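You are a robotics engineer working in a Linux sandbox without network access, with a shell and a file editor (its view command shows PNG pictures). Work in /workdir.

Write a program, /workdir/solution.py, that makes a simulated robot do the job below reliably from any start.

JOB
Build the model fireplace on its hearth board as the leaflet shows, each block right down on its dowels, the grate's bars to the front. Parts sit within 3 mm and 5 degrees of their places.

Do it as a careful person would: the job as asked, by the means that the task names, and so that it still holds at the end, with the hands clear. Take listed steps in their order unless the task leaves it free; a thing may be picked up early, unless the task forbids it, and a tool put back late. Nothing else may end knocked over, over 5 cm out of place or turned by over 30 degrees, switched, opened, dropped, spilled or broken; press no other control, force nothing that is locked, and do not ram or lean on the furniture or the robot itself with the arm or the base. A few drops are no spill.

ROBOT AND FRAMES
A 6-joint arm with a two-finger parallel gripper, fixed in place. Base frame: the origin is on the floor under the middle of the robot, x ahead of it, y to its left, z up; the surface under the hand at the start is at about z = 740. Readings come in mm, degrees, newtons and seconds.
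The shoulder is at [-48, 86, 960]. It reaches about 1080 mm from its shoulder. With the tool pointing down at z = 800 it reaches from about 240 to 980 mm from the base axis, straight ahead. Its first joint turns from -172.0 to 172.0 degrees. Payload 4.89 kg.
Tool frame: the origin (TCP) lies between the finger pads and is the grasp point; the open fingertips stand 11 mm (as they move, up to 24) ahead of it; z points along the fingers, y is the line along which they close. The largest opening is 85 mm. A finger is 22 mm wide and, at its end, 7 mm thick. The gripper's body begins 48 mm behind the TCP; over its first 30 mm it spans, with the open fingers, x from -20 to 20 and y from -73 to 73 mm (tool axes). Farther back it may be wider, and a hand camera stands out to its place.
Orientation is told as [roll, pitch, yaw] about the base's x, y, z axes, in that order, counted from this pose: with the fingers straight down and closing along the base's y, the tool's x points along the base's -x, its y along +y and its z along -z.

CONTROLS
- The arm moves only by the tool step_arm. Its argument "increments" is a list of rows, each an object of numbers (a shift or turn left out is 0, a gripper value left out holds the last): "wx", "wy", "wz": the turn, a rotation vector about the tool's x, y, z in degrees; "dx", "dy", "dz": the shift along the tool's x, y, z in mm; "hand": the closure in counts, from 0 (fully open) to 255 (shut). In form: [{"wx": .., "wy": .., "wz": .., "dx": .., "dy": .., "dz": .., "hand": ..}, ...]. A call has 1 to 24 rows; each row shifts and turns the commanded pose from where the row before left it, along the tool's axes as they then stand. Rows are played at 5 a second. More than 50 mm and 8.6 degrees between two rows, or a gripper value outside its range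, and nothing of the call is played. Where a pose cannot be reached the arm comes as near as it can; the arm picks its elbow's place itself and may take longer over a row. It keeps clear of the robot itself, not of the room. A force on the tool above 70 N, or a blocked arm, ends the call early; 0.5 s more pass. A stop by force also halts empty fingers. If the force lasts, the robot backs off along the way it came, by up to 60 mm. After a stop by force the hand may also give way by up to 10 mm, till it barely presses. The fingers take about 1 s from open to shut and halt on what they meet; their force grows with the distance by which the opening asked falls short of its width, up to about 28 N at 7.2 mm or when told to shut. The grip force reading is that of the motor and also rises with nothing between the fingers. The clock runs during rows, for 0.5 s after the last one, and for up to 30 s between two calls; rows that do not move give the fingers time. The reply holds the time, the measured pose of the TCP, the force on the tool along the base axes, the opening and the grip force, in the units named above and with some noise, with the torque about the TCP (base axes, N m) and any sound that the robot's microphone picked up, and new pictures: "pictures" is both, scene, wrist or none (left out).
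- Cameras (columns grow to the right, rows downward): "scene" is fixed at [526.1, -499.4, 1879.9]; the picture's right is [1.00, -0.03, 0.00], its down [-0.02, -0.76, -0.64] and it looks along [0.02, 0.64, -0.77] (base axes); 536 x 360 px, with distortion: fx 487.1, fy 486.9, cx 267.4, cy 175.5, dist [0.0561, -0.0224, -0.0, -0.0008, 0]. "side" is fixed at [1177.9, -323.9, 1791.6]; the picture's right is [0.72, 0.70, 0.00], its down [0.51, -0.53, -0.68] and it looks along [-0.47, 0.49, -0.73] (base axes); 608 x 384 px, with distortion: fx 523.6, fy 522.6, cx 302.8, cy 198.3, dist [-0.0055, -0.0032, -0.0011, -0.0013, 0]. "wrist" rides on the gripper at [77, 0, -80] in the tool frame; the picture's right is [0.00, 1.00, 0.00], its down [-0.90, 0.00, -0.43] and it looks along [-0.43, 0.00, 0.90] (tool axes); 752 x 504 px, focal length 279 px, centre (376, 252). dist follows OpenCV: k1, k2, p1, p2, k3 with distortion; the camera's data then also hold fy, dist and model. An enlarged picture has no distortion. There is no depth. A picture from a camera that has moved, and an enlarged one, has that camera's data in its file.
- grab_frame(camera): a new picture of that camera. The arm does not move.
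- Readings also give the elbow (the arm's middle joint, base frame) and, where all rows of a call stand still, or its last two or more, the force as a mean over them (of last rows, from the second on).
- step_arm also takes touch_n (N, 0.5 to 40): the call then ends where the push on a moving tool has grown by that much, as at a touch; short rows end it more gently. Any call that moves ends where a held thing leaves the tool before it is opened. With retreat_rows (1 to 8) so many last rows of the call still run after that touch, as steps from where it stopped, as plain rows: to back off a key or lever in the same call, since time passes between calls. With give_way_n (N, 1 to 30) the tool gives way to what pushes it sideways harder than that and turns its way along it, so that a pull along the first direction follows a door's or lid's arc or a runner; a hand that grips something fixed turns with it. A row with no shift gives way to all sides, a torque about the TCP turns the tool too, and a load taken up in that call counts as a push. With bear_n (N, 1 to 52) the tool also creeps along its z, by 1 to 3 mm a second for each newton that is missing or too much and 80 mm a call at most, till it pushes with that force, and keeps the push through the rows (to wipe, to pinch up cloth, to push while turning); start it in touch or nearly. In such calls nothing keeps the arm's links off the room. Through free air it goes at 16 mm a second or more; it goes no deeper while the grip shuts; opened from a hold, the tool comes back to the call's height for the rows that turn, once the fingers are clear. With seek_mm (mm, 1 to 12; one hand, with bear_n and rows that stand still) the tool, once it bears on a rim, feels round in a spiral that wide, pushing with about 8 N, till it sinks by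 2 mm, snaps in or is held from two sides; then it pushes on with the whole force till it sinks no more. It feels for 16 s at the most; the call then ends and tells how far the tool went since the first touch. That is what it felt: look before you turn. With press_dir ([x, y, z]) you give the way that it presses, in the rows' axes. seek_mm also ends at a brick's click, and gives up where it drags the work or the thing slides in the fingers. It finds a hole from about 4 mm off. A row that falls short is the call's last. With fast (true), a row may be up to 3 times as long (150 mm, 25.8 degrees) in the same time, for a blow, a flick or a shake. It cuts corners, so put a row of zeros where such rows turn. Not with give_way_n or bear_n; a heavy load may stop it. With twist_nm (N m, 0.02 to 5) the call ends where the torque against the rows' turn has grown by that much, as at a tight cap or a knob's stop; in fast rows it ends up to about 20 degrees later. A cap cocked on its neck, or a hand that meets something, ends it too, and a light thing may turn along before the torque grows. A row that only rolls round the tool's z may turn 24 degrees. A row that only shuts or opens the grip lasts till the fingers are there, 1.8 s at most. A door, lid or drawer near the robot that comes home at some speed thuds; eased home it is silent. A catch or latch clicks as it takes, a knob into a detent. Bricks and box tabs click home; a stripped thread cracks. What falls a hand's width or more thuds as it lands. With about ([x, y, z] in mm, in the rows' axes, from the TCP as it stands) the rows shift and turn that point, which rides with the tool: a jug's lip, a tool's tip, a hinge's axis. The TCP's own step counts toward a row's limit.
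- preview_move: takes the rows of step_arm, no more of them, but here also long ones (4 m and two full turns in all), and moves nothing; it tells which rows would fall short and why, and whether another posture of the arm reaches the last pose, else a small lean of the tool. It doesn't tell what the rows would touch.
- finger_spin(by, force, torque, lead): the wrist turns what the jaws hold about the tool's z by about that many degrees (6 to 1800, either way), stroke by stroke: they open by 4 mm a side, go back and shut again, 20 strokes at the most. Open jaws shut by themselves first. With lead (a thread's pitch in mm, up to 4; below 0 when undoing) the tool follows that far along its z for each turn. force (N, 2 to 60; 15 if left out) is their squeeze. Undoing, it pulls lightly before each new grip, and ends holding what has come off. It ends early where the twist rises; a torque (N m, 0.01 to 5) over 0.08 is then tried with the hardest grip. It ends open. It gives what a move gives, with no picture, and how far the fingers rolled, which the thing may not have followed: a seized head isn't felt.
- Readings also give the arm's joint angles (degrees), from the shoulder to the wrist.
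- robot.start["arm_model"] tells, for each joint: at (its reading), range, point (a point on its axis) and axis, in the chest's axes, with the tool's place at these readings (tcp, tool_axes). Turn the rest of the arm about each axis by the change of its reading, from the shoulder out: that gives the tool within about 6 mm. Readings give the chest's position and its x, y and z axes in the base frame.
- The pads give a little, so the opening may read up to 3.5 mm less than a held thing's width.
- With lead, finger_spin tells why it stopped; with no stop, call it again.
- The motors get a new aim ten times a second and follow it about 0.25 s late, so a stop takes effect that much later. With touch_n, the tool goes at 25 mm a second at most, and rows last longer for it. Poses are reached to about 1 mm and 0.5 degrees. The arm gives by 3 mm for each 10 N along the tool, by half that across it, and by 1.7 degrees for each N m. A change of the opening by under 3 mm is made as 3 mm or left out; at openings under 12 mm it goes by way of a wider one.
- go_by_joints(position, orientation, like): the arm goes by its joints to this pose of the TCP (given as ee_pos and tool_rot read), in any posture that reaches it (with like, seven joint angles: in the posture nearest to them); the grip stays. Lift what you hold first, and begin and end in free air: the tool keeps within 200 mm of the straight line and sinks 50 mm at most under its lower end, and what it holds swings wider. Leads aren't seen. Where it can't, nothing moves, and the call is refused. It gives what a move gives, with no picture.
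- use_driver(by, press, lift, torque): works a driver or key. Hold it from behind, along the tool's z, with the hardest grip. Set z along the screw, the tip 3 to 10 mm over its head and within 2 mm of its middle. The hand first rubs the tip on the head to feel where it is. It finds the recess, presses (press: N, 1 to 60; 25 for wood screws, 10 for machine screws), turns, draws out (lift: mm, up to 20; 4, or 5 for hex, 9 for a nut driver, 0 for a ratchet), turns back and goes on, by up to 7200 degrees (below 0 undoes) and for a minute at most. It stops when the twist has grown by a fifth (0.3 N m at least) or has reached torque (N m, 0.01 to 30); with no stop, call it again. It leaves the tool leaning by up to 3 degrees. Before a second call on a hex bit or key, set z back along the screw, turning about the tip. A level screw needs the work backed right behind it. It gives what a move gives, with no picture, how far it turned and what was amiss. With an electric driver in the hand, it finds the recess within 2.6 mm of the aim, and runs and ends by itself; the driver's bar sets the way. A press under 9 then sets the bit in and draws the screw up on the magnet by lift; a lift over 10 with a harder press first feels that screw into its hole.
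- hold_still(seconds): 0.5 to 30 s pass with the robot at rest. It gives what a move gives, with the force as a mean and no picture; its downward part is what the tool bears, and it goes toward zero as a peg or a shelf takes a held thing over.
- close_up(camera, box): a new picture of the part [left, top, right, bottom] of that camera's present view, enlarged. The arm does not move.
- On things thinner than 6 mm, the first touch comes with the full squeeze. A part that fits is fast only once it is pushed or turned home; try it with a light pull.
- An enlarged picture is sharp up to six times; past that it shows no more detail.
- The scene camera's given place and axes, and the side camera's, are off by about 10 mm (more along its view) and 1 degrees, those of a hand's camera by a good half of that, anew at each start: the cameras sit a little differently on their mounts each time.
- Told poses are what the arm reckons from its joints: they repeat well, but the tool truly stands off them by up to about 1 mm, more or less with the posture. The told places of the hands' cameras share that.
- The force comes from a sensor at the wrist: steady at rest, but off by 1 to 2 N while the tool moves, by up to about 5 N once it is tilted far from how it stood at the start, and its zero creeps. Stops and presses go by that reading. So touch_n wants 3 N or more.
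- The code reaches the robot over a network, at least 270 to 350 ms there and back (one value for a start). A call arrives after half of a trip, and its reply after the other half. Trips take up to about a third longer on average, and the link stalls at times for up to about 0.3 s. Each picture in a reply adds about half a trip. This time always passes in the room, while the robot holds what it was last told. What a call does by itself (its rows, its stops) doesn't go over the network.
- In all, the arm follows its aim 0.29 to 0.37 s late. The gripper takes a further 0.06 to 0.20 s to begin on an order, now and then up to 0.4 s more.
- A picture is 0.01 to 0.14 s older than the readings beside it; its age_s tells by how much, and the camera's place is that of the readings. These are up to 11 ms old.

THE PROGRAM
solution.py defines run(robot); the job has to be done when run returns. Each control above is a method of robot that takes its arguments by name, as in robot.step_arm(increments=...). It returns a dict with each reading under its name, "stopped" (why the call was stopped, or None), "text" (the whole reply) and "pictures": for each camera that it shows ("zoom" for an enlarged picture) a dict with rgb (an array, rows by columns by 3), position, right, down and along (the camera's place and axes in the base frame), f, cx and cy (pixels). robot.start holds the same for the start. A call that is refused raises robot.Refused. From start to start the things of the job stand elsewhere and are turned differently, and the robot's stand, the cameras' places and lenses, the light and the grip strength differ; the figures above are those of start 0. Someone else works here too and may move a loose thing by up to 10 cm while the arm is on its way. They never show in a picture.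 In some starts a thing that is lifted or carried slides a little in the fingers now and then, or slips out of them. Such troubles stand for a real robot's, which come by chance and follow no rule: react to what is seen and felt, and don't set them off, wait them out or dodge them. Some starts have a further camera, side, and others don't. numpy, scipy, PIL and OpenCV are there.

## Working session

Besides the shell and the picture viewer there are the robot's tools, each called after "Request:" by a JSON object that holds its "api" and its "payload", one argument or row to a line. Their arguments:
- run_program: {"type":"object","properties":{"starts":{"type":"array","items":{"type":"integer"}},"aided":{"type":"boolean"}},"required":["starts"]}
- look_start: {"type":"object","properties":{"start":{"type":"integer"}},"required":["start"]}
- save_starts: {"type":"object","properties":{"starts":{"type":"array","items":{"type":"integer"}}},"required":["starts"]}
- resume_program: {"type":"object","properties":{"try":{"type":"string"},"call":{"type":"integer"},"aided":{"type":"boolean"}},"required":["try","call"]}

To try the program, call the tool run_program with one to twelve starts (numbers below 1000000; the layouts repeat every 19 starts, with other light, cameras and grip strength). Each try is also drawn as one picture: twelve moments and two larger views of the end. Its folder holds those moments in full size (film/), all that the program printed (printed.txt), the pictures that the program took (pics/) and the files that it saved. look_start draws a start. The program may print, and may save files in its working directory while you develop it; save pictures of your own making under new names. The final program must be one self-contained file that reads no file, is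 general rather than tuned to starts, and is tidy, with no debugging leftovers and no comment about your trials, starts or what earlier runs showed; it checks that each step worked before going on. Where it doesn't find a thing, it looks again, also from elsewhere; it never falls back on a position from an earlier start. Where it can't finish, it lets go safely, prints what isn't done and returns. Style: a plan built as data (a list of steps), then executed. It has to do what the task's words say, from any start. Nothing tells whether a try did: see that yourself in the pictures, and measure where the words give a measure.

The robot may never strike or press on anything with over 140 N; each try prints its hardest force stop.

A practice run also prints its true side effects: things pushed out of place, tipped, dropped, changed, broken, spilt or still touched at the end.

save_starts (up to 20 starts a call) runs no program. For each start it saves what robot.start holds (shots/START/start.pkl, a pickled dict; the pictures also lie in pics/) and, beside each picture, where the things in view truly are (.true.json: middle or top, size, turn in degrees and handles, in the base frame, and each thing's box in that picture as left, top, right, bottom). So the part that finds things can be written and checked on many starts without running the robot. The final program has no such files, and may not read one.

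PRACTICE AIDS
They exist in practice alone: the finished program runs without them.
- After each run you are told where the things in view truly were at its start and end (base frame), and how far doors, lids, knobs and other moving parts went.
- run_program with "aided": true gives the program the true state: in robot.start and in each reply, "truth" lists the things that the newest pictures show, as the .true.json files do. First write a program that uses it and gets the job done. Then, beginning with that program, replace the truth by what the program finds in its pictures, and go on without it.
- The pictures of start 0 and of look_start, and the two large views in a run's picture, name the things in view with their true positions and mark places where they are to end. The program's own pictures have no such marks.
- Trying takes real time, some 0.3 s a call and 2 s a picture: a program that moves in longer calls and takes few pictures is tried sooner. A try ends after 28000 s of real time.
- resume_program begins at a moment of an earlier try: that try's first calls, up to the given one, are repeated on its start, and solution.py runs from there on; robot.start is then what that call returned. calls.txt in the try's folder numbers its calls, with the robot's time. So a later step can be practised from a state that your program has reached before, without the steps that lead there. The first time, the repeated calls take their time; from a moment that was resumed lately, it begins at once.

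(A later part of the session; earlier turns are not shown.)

View /workdir/tmp/lay.png

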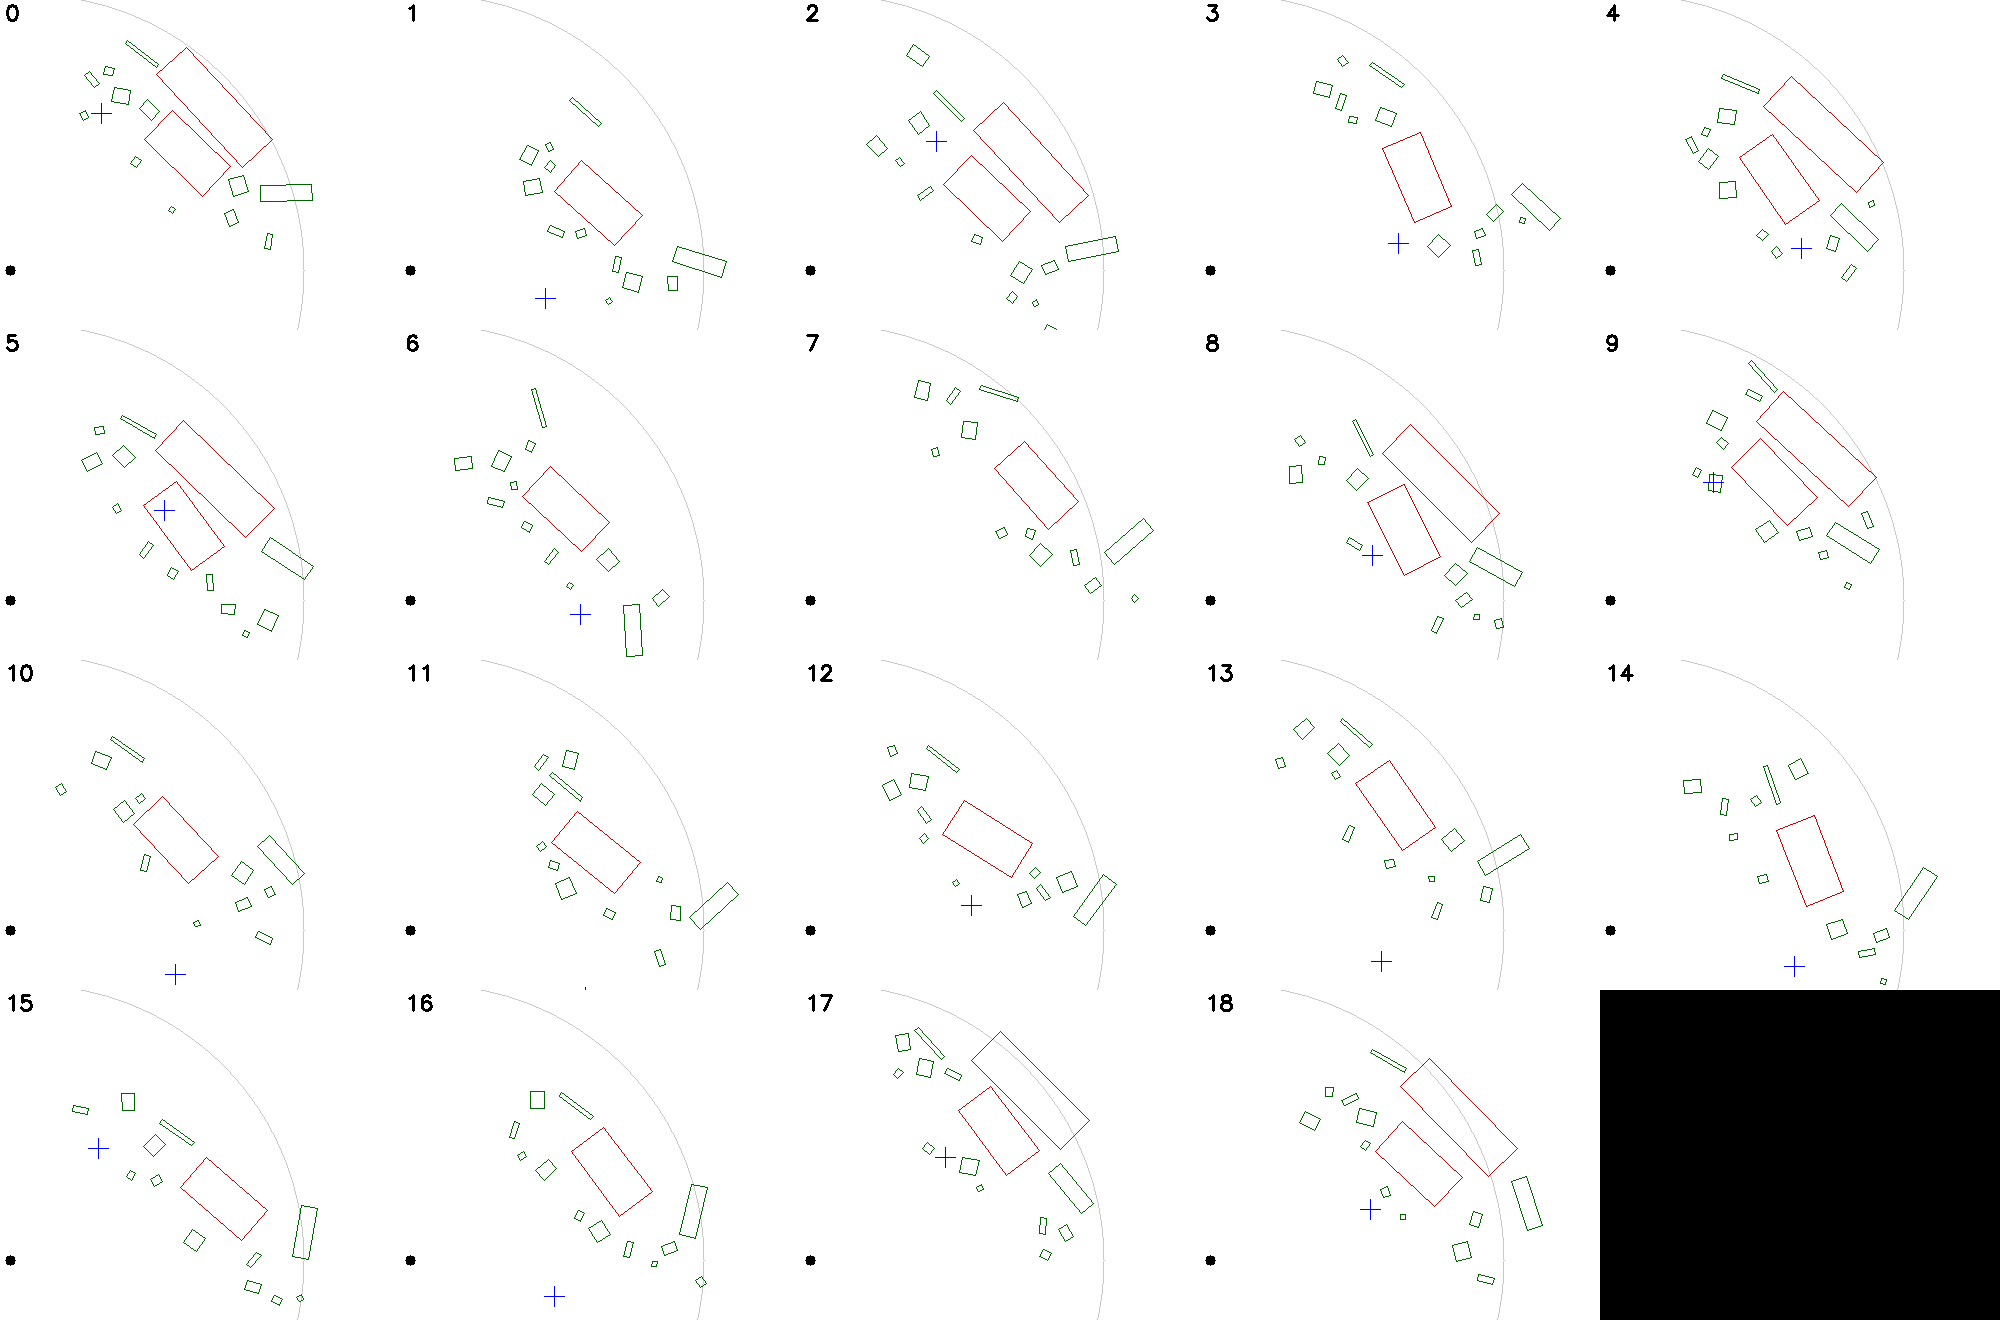

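```bash
cd /workdir; cat > tmp/base.py <<'E'
import numpy as np, cv2, pickle, json, time
from scipy.spatial.transform import Rotation as Rot
R0=np.diag([-1.,1,-1])
def rot_of(r): return Rot.from_euler('xyz',r['tool_rot'],degrees=True).as_matrix()@R0
def toolR(yaw,pitch=0,roll=0): return Rot.from_euler('xyz',[roll,-pitch,yaw],degrees=True).as_matrix()@R0
class Arm:
    def __init__(s,robot):
        s.r=robot; s.last=robot.start
    @property
    def p(s): return np.array(s.last['ee_pos'])
    @property
    def R(s): return rot_of(s.last)
    def rows(s,p,R,step=45,ang=8,hand=None):
        p0,Ra=s.p,s.R
        w=Rot.from_matrix(Ra.T@R).as_rotvec()
        n=max(1,int(np.ceil(max(np.linalg.norm(p-p0)/step,np.degrees(np.linalg.norm(w))/ang))))
        rows=[]
        for i in range(n):
            Ri=Ra@Rot.from_rotvec(w*i/n).as_matrix()
            d=Ri.T@(p-p0)/n; ww=np.degrees(w)/n
            row=dict(dx=d[0],dy=d[1],dz=d[2],wx=ww[0],wy=ww[1],wz=ww[2])
            row={k:float(v) for k,v in row.items()}
            if hand is not None: row['hand']=hand
            rows.append(row)
        return rows
    def move(s,p,R=None,step=45,hand=None,**kw):
        p=np.array(p,float); R=s.R if R is None else R
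        rows=s.rows(p,R,step,hand=hand)
        for i in range(0,len(rows),24):
            s.last=s.r.step_arm(increments=rows[i:i+24],**kw)
            if s.last['stopped']: print('STOP',s.last['stopped']); break
        return s.last
    def err(s,p,R): return np.round(s.p-p,2),np.round(np.degrees(Rot.from_matrix(s.R@R.T).as_rotvec()),2)
E
cat tmp/base.py > solution.py; cat >> solution.py <<'E'
def run(robot):
    a=Arm(robot)
    T=robot.start['truth']
    print(type(T)); 
    L=np.array([682,543,885.]); 
    u=np.array([np.cos(np.radians(43)),np.sin(np.radians(43)),0])
    R=toolR(43,50)
    p=L-u*230+np.array([0,0,150])
    a.move([p[0],p[1],1066],toolR(43)); print(a.last['text'])
    a.move(p,R); print(a.err(p,R))
    r=robot.grab_frame(camera='wrist'); print(r['text']); print(r.keys())
    for box in ([180,60,380,200],[376,60,576,200],[180,180,380,320],[376,180,576,320]):
        r=robot.close_up(camera='wrist',box=box); print(r['text']); print({k:(v.shape if k=='rgb' else v) for k,v in r['pictures']['zoom'].items()})
    B=np.array([591,389,762.])
    R=toolR(46,0); p=B+u*40+np.array([0,0,170])
    a.move(p,R); print(a.err(p,R))
    r=robot.grab_frame(camera='wrist')
    r=robot.close_up(camera='wrist',box=[200,60,552,296]); 
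    print(r['truth'])
E
```

```text
(no output)
```

Request:
{"api": "run_program", "payload": {
  "starts": [0],
  "aided": true
}}

```text
start 0: the program ran to its end; ended at 11 s after 10 calls; force stops 0; side effects: none; picture: runs/003_start0/film.png
truly, at the start (base frame, mm): hearth board middle [591.0, 389.0, 762.0], turned -44.0 degrees; log rack middle [330.0, 663.0, 751.0], turned 171.0 degrees; brick pier middle [273.0, 636.0, 782.0], turned 40.0 degrees; log rack middle [420.0, 360.0, 751.0], turned -128.0 degrees; brick pier middle [862.0, 95.0, 782.0], turned 170.0 degrees; fire grate middle [247.0, 515.0, 750.0], turned -63.0 degrees; chimney breast middle [763.0, 281.0, 779.0], turned 107.0 degrees; brick wall panel middle [440.0, 720.0, 779.0], turned -37.0 degrees; brick lintel middle [921.0, 257.0, 751.0], turned 1.0 degrees; wide chimney block middle [371.0, 580.0, 771.0], turned 170.0 degrees; slim chimney block middle [739.0, 173.0, 772.0], turned -69.0 degrees; chimney coping middle [465.0, 534.0, 749.0], turned -44.0 degrees; chimney pot middle [539.0, 200.0, 751.0], turned 52.0 degrees; leaflet middle [682.0, 543.0, 885.0], turned -47.0 degrees; door lever middle [-130.0, 609.0, 1021.0], turned to -0.0 degrees (shut 0.0, open 40.0)
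truly, at the end (base frame, mm): hearth board middle [591.0, 389.0, 762.0], turned -44.0 degrees; log rack middle [330.0, 663.0, 751.0], turned 171.0 degrees; brick pier middle [273.0, 636.0, 782.0], turned 40.0 degrees; log rack middle [420.0, 360.0, 751.0], turned -128.0 degrees; brick pier middle [862.0, 95.0, 782.0], turned 170.0 degrees; fire grate middle [247.0, 515.0, 750.0], turned -63.0 degrees; chimney breast middle [763.0, 281.0, 779.0], turned 107.0 degrees; brick wall panel middle [440.0, 720.0, 779.0], turned -37.0 degrees; brick lintel middle [921.0, 257.0, 751.0], turned 1.0 degrees; wide chimney block middle [371.0, 580.0, 771.0], turned 170.0 degrees; slim chimney block middle [739.0, 173.0, 772.0], turned -69.0 degrees; chimney coping middle [465.0, 534.0, 749.0], turned -44.0 degrees; chimney pot middle [539.0, 200.0, 751.0], turned 52.0 degrees; leaflet middle [682.0, 543.0, 885.0], turned -47.0 degrees
truly, parts that move: door lever turns from 0 (shut) to 40 (open) degrees: -0 at the start, -0 to -0 on the way, -0 at the end
.1793, 0.1768, 0.9677]), 'along': array([ 0.7069,  0.6611, -0.2518]), 'f': 1004.3, 'cx': 721.6, 'cy': 259.2, 'age_s': 0.026, 'rgb': (504, 752, 3)}
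3.60 times; it has an f, cx and cy of its own
{'position': array([ 433.1,  309.7, 1028.9]), 'right': array([-0.6843,  0.7292, -0.0065]), 'down': array([0.1794, 0.1769, 0.9677]), 'along': array([ 0.7069,  0.6611, -0.2518]), 'f': 1004.3, 'cx': 16.0, 'cy': 259.2, 'age_s': 0.023, 'rgb': (504, 752, 3)}
(array([ 0.25, -0.38, -0.9 ]), array([-0.21, -0.07, -0.1 ]))
[{'name': 'hearth board', 'centre': [591.0, 389.0, 762.0], 'size': [270.0, 135.0, 44.0], 'yaw': -44.0, 'tilt': 0, 'foot_top_z': [740.0, 784.0]}, {'name': 'log rack', 'centre': [330.0, 663.0, 751.0], 'size': [30.0, 25.0, 22.0], 'yaw': 171.0, 'tilt': 0, 'foot_top_z': [740.0, 762.0]}, {'name': 'brick pier', 'centre': [273.0, 636.0, 782.0], 'size': [20.0, 53.0, 84.0], 'yaw': 40.0, 'tilt': 0, 'foot_top_z': [740.0, 824.0]}, {'name': 'log rack', 'centre': [420.0, 360.0, 751.0], 'size': [30.0, 25.0, 22.0], 'yaw': -128.0, 'tilt': 0, 'foot_top_z': [740.0, 762.0]}, {'name': 'brick pier', 'centre': [862.0, 95.0, 782.0], 'size': [20.0, 53.0, 84.0], 'yaw': 170.0, 'tilt': 0, 'foot_top_z': [740.0, 824.0]}, {'name': 'fire grate', 'centre': [247.0, 515.0, 750.0], 'size': [26.0, 20.0, 21.0], 'yaw': -63.0, 'tilt': 0, 'foot_top_z': [740.0, 761.0]}, {'name': 'chimney breast', 'centre': [763.0, 281.0, 779.0], 'size': [56.0, 52.0, 78.0], 'yaw': 107.0, 'tilt': 0, 'foot_top_z': [740.0, 817.0]}, {'name': 'brick wall panel', 'centre': [440.0, 720.0, 779.0], 'size': [131.0, 14.0, 78.0], 'yaw': -37.0, 'tilt': 0, 'foot_top_z': [740.0, 817.0]}, {'name': 'brick lintel', 'centre': [921.0, 257.0, 751.0], 'size': [172.0, 53.0, 22.0], 'yaw': 1.0, 'tilt': 0, 'foot_top_z': [740.0, 762.0]}, {'name': 'wide chimney block', 'centre': [371.0, 580.0, 771.0], 'size': [56.0, 48.0, 63.0], 'yaw': 170.0, 'tilt': 0, 'foot_top_z': [740.0, 803.0]}, {'name': 'slim chimney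 block', 'centre': [739.0, 173.0, 772.0], 'size': [46.0, 32.0, 63.0], 'yaw': -69.0, 'tilt': 0, 'foot_top_z': [740.0, 803.0]}, {'name': 'chimney coping', 'centre': [465.0, 534.0, 749.0], 'size': [56.0, 42.0, 19.0], 'yaw': -44.0, 'tilt': 0, 'foot_top_z': [740.0, 759.0]}, {'name': 'chimney pot', 'centre': [539.0, 200.0, 751.0], 'size': [17.0, 17.0, 23.0], 'yaw': 52.0, 'tilt': 0, 'foot_top_z': [740.0, 763.0]}, {'name': 'leaflet', 'centre': [682.0, 543.0, 885.0], 'size': [420.0, 136.0, 290.0], 'yaw': -47.0, 'tilt': 0, 'foot_top_z': [740.0, 1030.0]}]
```

```bash
cd /workdir; ls runs/003_start0 runs/003_start0/pics; cat runs/003_start0/calls.txt | cut -c1-200; head -c 1500 runs/003_start0/printed.txt; python3 -c "
import cv2,glob,numpy as np
f=sorted(glob.glob('runs/003_start0/pics/*.png'));print(f)
f=[x for x in f if '000_' not in x]
cv2.imwrite('tmp/a.png',np.hstack([cv2.imread(f[0])[::-1,::-1],cv2.imread(f[-2])]))
"
```

```text
runs/003_start0:
calls.txt
film
film.png
pics
printed.txt
solution.py

runs/003_start0/pics:
000_scene.json
000_scene.png
000_side.json
000_side.png
000_wrist.json
000_wrist.png
003_wrist.json
003_wrist.png
004_zoom.json
004_zoom.png
006_zoom.json
006_zoom.png
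007_zoom.json
007_zoom.png
008_zoom.json
008_zoom.png
010_wrist.json
010_wrist.png
011_zoom.json
011_zoom.png
1 2.1 s step_arm
2 4.5 s step_arm
3 4.9 s grab_frame
4 5.5 s close_up
5 6.2 s close_up
6 6.7 s close_up
7 7.3 s close_up
8 9.9 s step_arm
9 10.3 s grab_frame
10 10.8 s close_up
<class 'list'>
time_s: 2.1
ee_pos: [513.9, 386.2, 1066.3]
tool_rot: [0.3, 0.0, 42.8]
force: [0.2, 0.6, -0.2]
torque: [-0.1, 0.03, -0.01]
width: 85.3
grip_force: 0.0
joint angles: [27.3, 12.8, 0.0, 86.8, 99.5, 89.8, -15.5]
elbow: [140.8, 50.0, 1374.0]
joints allow a turn about the tool's z of: [190.0, -160.0]
chest position: [0.2, 0.1, 959.9]
chest axes: [[1.0, -0.0001, -0.0001], [0.0001, 1.0, 0.0], [0.0001, 0.0, 1.0]]
(array([-0.09, -0.04,  0.2 ]), array([-0.23, -0.22,  0.32]))
taken
dict_keys(['stopped', 'text', 'taken', 'truth', 'pictures'])
3.60 times; it has an f, cx and cy of its own
{'position': array([ 433.1,  309.7, 1028.9]), 'right': array([-0.6843,  0.7292, -0.0065]), 'down': array([0.1794, 0.1768, 0.9677]), 'along': array([ 0.7069,  0.6611, -0.2518]), 'f': 1004.3, 'cx': 721.6, 'cy': 691.2, 'age_s': 0.031, 'rgb': (504, 752, 3)}
3.60 times; it has an f, cx and cy of its own
{'position': array([ 433.1,  309.7, 1028.9]), 'right': array([-0.6843,  0.7292, -0.0065]), 'down': array([0.1794, 0.1769, 0.9677]), 'along': array([ 0.7069,  0.6611, -0.2518]), 'f': 1004.3, 'cx': 16.0, 'cy': 691.2, 'age_s': 0.045, 'rgb': (504, 752, 3)}
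3.60 times; it has an f, cx and cy of its own
{'position': array([ 433.1,  309.7, 1028.9]), 'right': array([-0.6843,  0.7292, -0.0065]), 'down': array([0.1793, 0.1768, 0.9677]), 'along': array([ 0.7069,  0.6611, -0.2518]), 'f': 1004.3, 'cx': 721.6, 'cy': 259.2, 'age_s': 0.026, 'rgb': (504, 752, 3)}
3.60 times; it has an f, cx and cy of its own
{'pos['runs/003_start0/pics/000_scene.png', 'runs/003_start0/pics/000_side.png', 'runs/003_start0/pics/000_wrist.png', 'runs/003_start0/pics/003_wrist.png', 'runs/003_start0/pics/004_zoom.png', 'runs/003_start0/pics/006_zoom.png', 'runs/003_start0/pics/007_zoom.png', 'runs/003_start0/pics/008_zoom.png', 'runs/003_start0/pics/010_wrist.png', 'runs/003_start0/pics/011_zoom.png']
```

View /workdir/tmp/a.png

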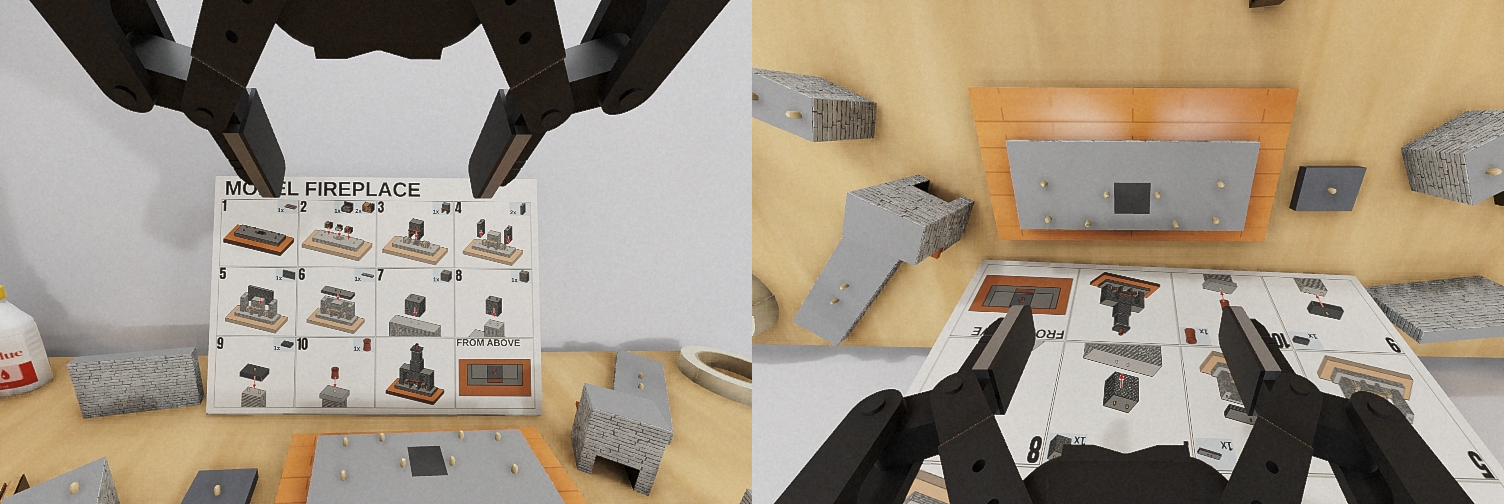

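```bash
cd /workdir; python3 -c "
import cv2,glob,numpy as np
g=lambda n:cv2.imread(f'runs/003_start0/pics/{n}_zoom.png')[::-1,::-1]
cv2.imwrite('tmp/a.png',np.vstack([np.hstack([g('008'),g('007')]),np.hstack([g('006'),g('004')])[72:]]))
"
```

```text
(no output)
```

View /workdir/tmp/a.png

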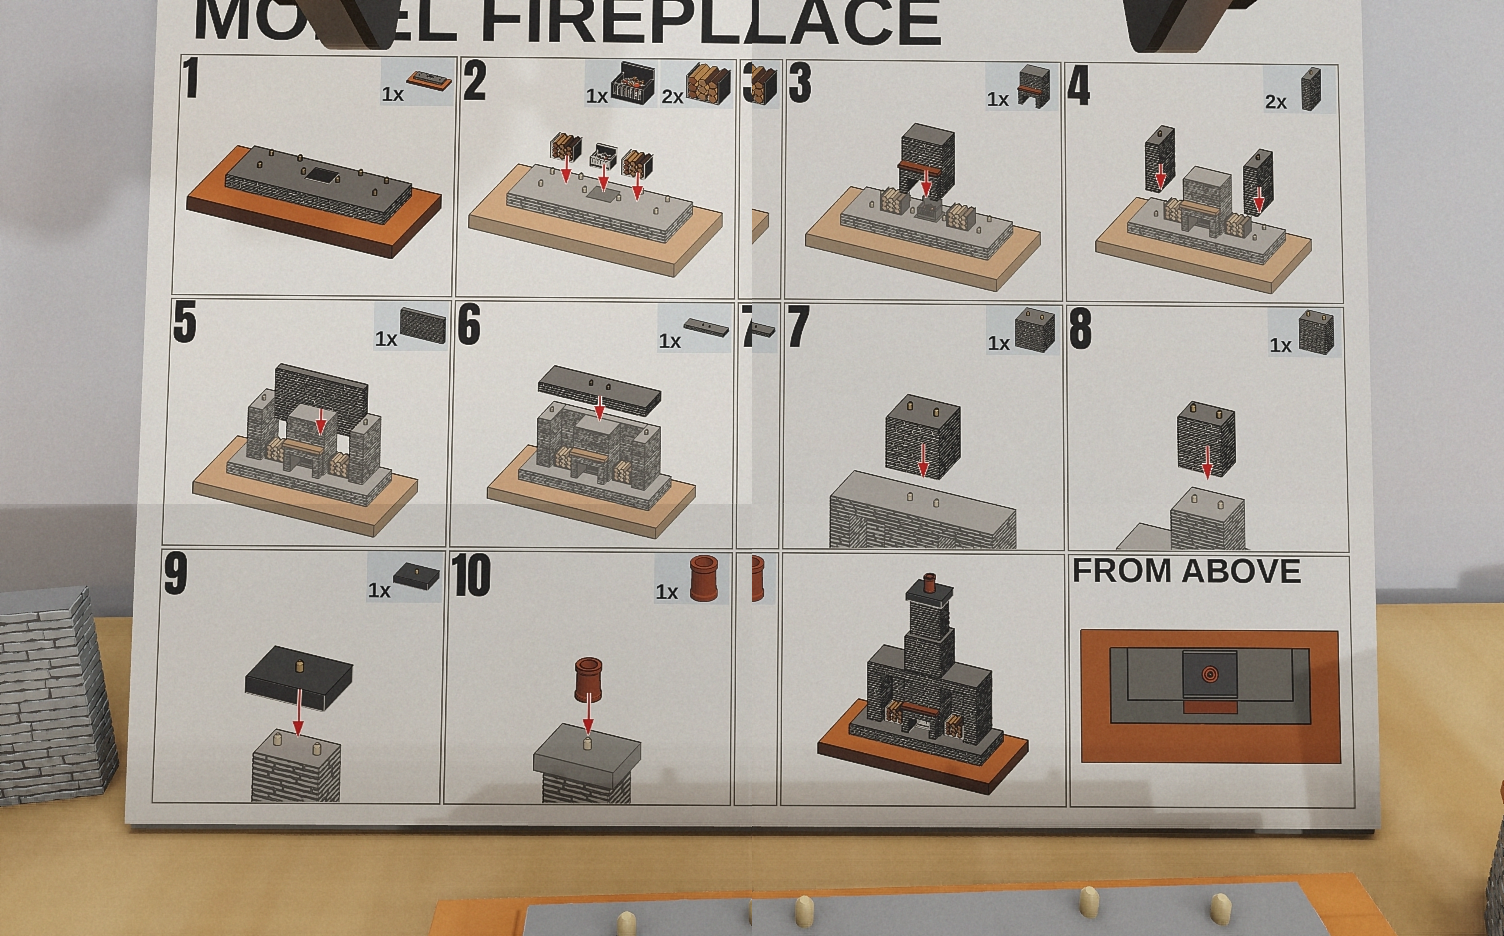

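View /workdir/runs/003_start0/film.png

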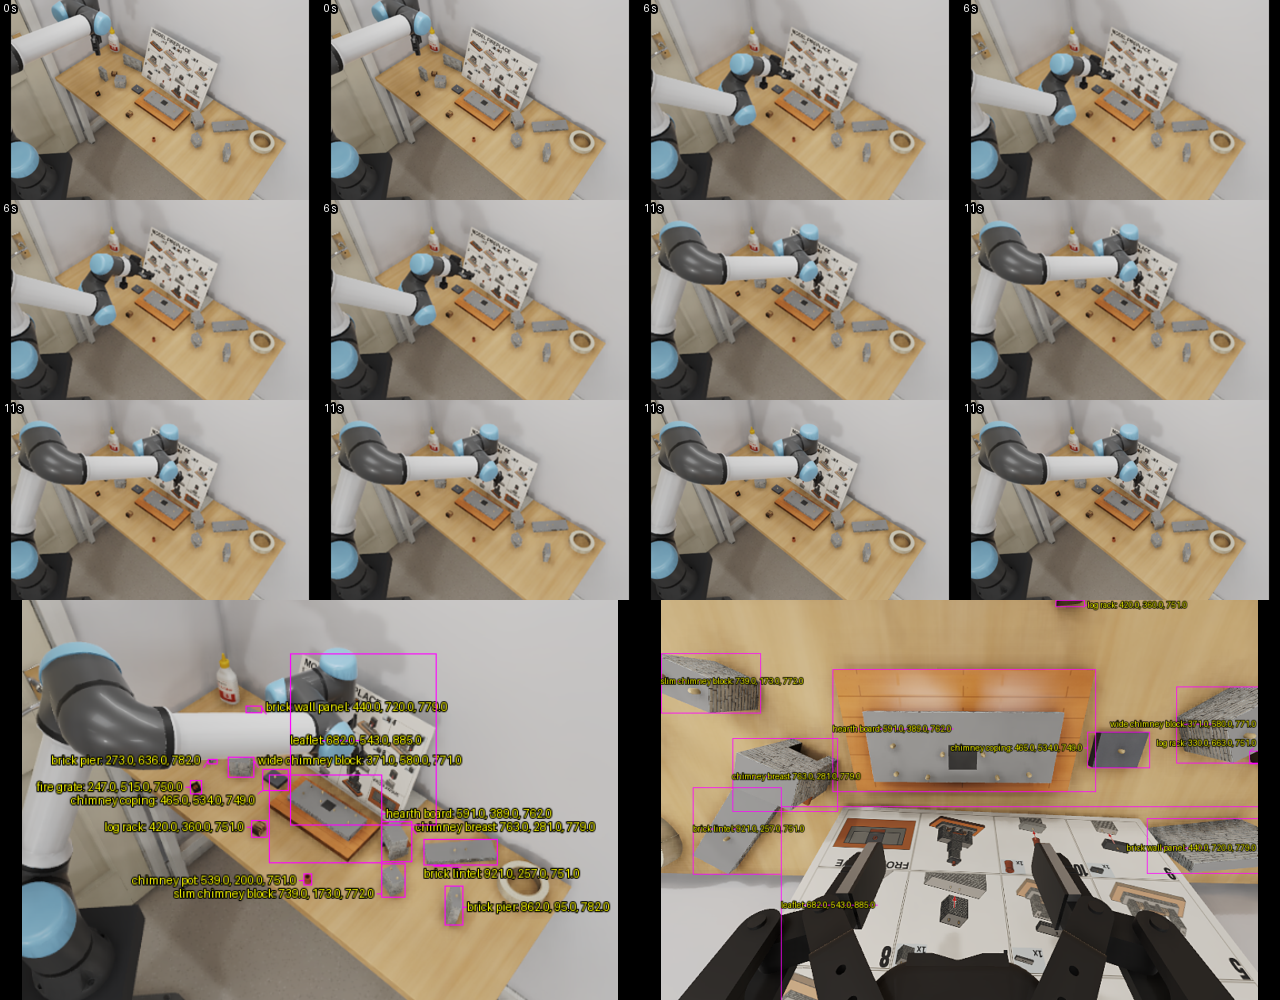

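```bash
cd /workdir; cat tmp/base.py > solution.py; cat >> solution.py <<'E'
CAM=np.array([77,0,-80.]); 
def proj(pic,X):
    d=np.array(X)-pic['position']
    z=d@pic['along']
    return np.array([pic['cx']+pic['f']*(d@pic['right'])/z,pic['cy']+pic['f']*(d@pic['down'])/z])
def save(name,r):
    pic=list(r['pictures'].values())[0]
    pickle.dump(pic,open(name+'.pkl','wb'))
def run(robot):
    a=Arm(robot)
    L=np.array([682,543,885.]); 
    u=np.array([np.cos(np.radians(43)),np.sin(np.radians(43)),0]); v=np.array([-u[1],u[0],0])
    R=toolR(43,50)
    p=L-u*230+np.array([0,0,150])
    a.move([p[0],p[1],1066],toolR(43))
    p=L-u*130+np.array([0,0,120])
    for j,(dv,dz) in enumerate([(100,10),(-100,10),(-100,-60),(100,-60)]):
        a.move(p+v*dv+np.array([0,0,dz])+u*dz*0.4,R)
        r=robot.grab_frame(camera='wrist'); save(f'leaf{j}',r)
        if j<2: boxes=[[x,y,x+170,y+114] for y in (130,220) for x in (226,356)]
        else: boxes=[[x,y,x+170,y+114] for y in (70,150) for x in (226,356)]
        for k,box in enumerate(boxes):
            save(f'leaf{j}_{k}',robot.close_up(camera='wrist',box=box))
    a.move(p-u*100,R)
    T=robot.start['truth']
    for i,t in enumerate(T):
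        if t['name'] in('leaflet','door lever'): continue
        c=np.array(t['centre'])
        for j,(yaw,pitch) in enumerate([(45,-12),(45,25)] if t['name']!='hearth board' else [(46,-10),(46,20),(46,35)]):
            R=toolR(yaw,pitch)
            dist=190 if t['name'] not in('hearth board',) else 220
            look=R@np.array([-np.sin(np.radians(12)),0,np.cos(np.radians(12))])
            cam=c-look*dist
            p=cam-R@CAM
            p[2]=max(p[2],870)
            a.move([a.p[0],a.p[1],max(a.p[2],930)]); 
            a.move([p[0],p[1],max(p[2],930)],R); a.move(p,R)
            r=robot.grab_frame(camera='wrist'); pic=r['pictures']['wrist']; save(f'p{i}_{j}_w',r)
            s=np.array(t['size']);an=np.radians(t['yaw'])
            Rz=Rot.from_euler('z',an).as_matrix()
            uv=np.array([proj(pic,c+Rz@(s/2*np.array([x,y,z]))) for x in(-1,1) for y in (-1,1) for z in (-1,1)])
            lo=np.maximum(uv.min(0)-8,0);hi=np.minimum(uv.max(0)+8,[751,503])
            save(f'p{i}_{j}',robot.close_up(camera='wrist',box=[int(lo[0]),int(lo[1]),int(hi[0]),int(hi[1])]))
E
```

```text
(no output)
```

Request:
{"api": "run_program", "payload": {
  "starts": [0],
  "aided": true
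}}

```text
start 0: the program ran to its end; ended at 204 s after 161 calls; force stops 0; side effects: none; picture: runs/004_start0/film.png
truly, at the start (base frame, mm): hearth board middle [591.0, 389.0, 762.0], turned -44.0 degrees; log rack middle [330.0, 663.0, 751.0], turned 171.0 degrees; brick pier middle [273.0, 636.0, 782.0], turned 40.0 degrees; log rack middle [420.0, 360.0, 751.0], turned -128.0 degrees; brick pier middle [862.0, 95.0, 782.0], turned 170.0 degrees; fire grate middle [247.0, 515.0, 750.0], turned -63.0 degrees; chimney breast middle [763.0, 281.0, 779.0], turned 107.0 degrees; brick wall panel middle [440.0, 720.0, 779.0], turned -37.0 degrees; brick lintel middle [921.0, 257.0, 751.0], turned 1.0 degrees; wide chimney block middle [371.0, 580.0, 771.0], turned 170.0 degrees; slim chimney block middle [739.0, 173.0, 772.0], turned -69.0 degrees; chimney coping middle [465.0, 534.0, 749.0], turned -44.0 degrees; chimney pot middle [539.0, 200.0, 751.0], turned 52.0 degrees; leaflet middle [682.0, 543.0, 885.0], turned -47.0 degrees; door lever middle [-130.0, 609.0, 1021.0], turned to -0.0 degrees (shut 0.0, open 40.0)
truly, at the end (base frame, mm): hearth board middle [591.0, 389.0, 762.0], turned -44.0 degrees; log rack middle [330.0, 663.0, 751.0], turned 171.0 degrees; brick pier middle [273.0, 636.0, 782.0], turned 40.0 degrees; log rack middle [420.0, 360.0, 751.0], turned -128.0 degrees; brick pier middle [862.0, 95.0, 782.0], turned 170.0 degrees; fire grate middle [247.0, 515.0, 750.0], turned -63.0 degrees; chimney breast middle [763.0, 281.0, 779.0], turned 107.0 degrees; brick wall panel middle [440.0, 720.0, 779.0], turned -37.0 degrees; brick lintel middle [921.0, 257.0, 751.0], turned 1.0 degrees; wide chimney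 block middle [371.0, 580.0, 771.0], turned 170.0 degrees; slim chimney block middle [739.0, 173.0, 772.0], turned -69.0 degrees; chimney coping middle [465.0, 534.0, 749.0], turned -44.0 degrees; chimney pot middle [539.0, 200.0, 751.0], turned 52.0 degrees; leaflet middle [707.0, 536.0, 885.0], turned -44.0 degrees
truly, parts that move: door lever turns from 0 (shut) to 40 (open) degrees: -0 at the start, -0 to -0 on the way, -0 at the end
STOP stopped in row 13: the arm was blocked (hand on something outside); the commanded pose is now the measured one
STOP stopped in row 2: the arm was blocked (hand on something outside); the commanded pose is now the measured one
```

```bash
cd /workdir; ls runs/004_start0 | tr '\n' ' '; python3 -c "
import cv2,glob,numpy as np,pickle
g=lambda n:pickle.load(open(f'runs/004_start0/{n}.pkl','rb'))['rgb'][::-1,::-1,::-1]
cv2.imwrite('tmp/a.png',np.vstack([np.hstack([g('leaf0'),g('leaf1')]),np.hstack([g('leaf3'),g('leaf2')])]))
"
```

```text
calls.txt film film.png leaf0.pkl leaf0_0.pkl leaf0_1.pkl leaf0_2.pkl leaf0_3.pkl leaf1.pkl leaf1_0.pkl leaf1_1.pkl leaf1_2.pkl leaf1_3.pkl leaf2.pkl leaf2_0.pkl leaf2_1.pkl leaf2_2.pkl leaf2_3.pkl leaf3.pkl leaf3_0.pkl leaf3_1.pkl leaf3_2.pkl leaf3_3.pkl p0_0.pkl p0_0_w.pkl p0_1.pkl p0_1_w.pkl p0_2.pkl p0_2_w.pkl p10_0.pkl p10_0_w.pkl p10_1.pkl p10_1_w.pkl p11_0.pkl p11_0_w.pkl p11_1.pkl p11_1_w.pkl p12_0.pkl p12_0_w.pkl p12_1.pkl p12_1_w.pkl p1_0.pkl p1_0_w.pkl p1_1.pkl p1_1_w.pkl p2_0.pkl p2_0_w.pkl p2_1.pkl p2_1_w.pkl p3_0.pkl p3_0_w.pkl p3_1.pkl p3_1_w.pkl p4_0.pkl p4_0_w.pkl p4_1.pkl p4_1_w.pkl p5_0.pkl p5_0_w.pkl p5_1.pkl p5_1_w.pkl p6_0.pkl p6_0_w.pkl p6_1.pkl p6_1_w.pkl p7_0.pkl p7_0_w.pkl p7_1.pkl p7_1_w.pkl p8_0.pkl p8_0_w.pkl p8_1.pkl p8_1_w.pkl p9_0.pkl p9_0_w.pkl p9_1.pkl p9_1_w.pkl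 pics printed.txt solution.py 
```

View /workdir/tmp/a.png

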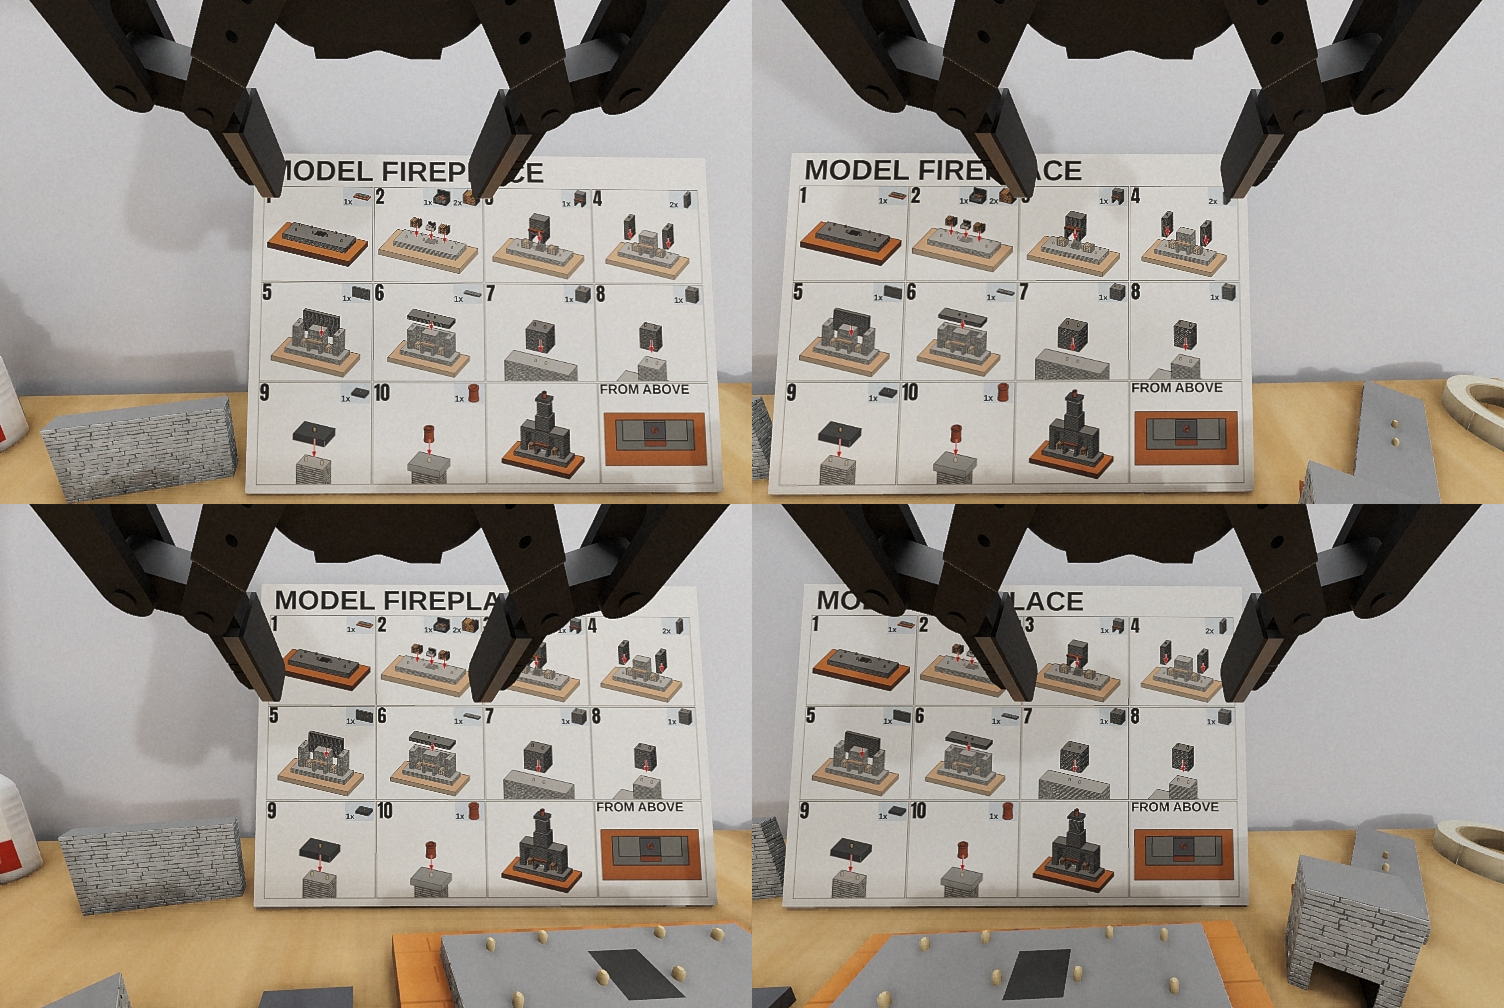

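```bash
cd /workdir; python3 -c "
import cv2,glob,numpy as np,pickle
g=lambda n:pickle.load(open(f'runs/004_start0/{n}.pkl','rb'))['rgb'][::-1,::-1,::-1]
def fit(im,w=400,h=330):
    s=min(w/im.shape[1],h/im.shape[0]); im=cv2.resize(im,None,fx=s,fy=s,interpolation=cv2.INTER_AREA)
    o=np.zeros((h,w,3),np.uint8); o[:im.shape[0],:im.shape[1]]=im[:h,:w]; return o
ims=[fit(g(f'p{i}_{j}')) for i in range(1,13) for j in (0,1)]
cv2.imwrite('tmp/a.png',np.vstack([np.hstack(ims[j:j+4]) for j in range(0,12,4)]))
cv2.imwrite('tmp/b.png',np.vstack([np.hstack(ims[j:j+4]) for j in range(12,24,4)]))
"
```

```text
(no output)
```

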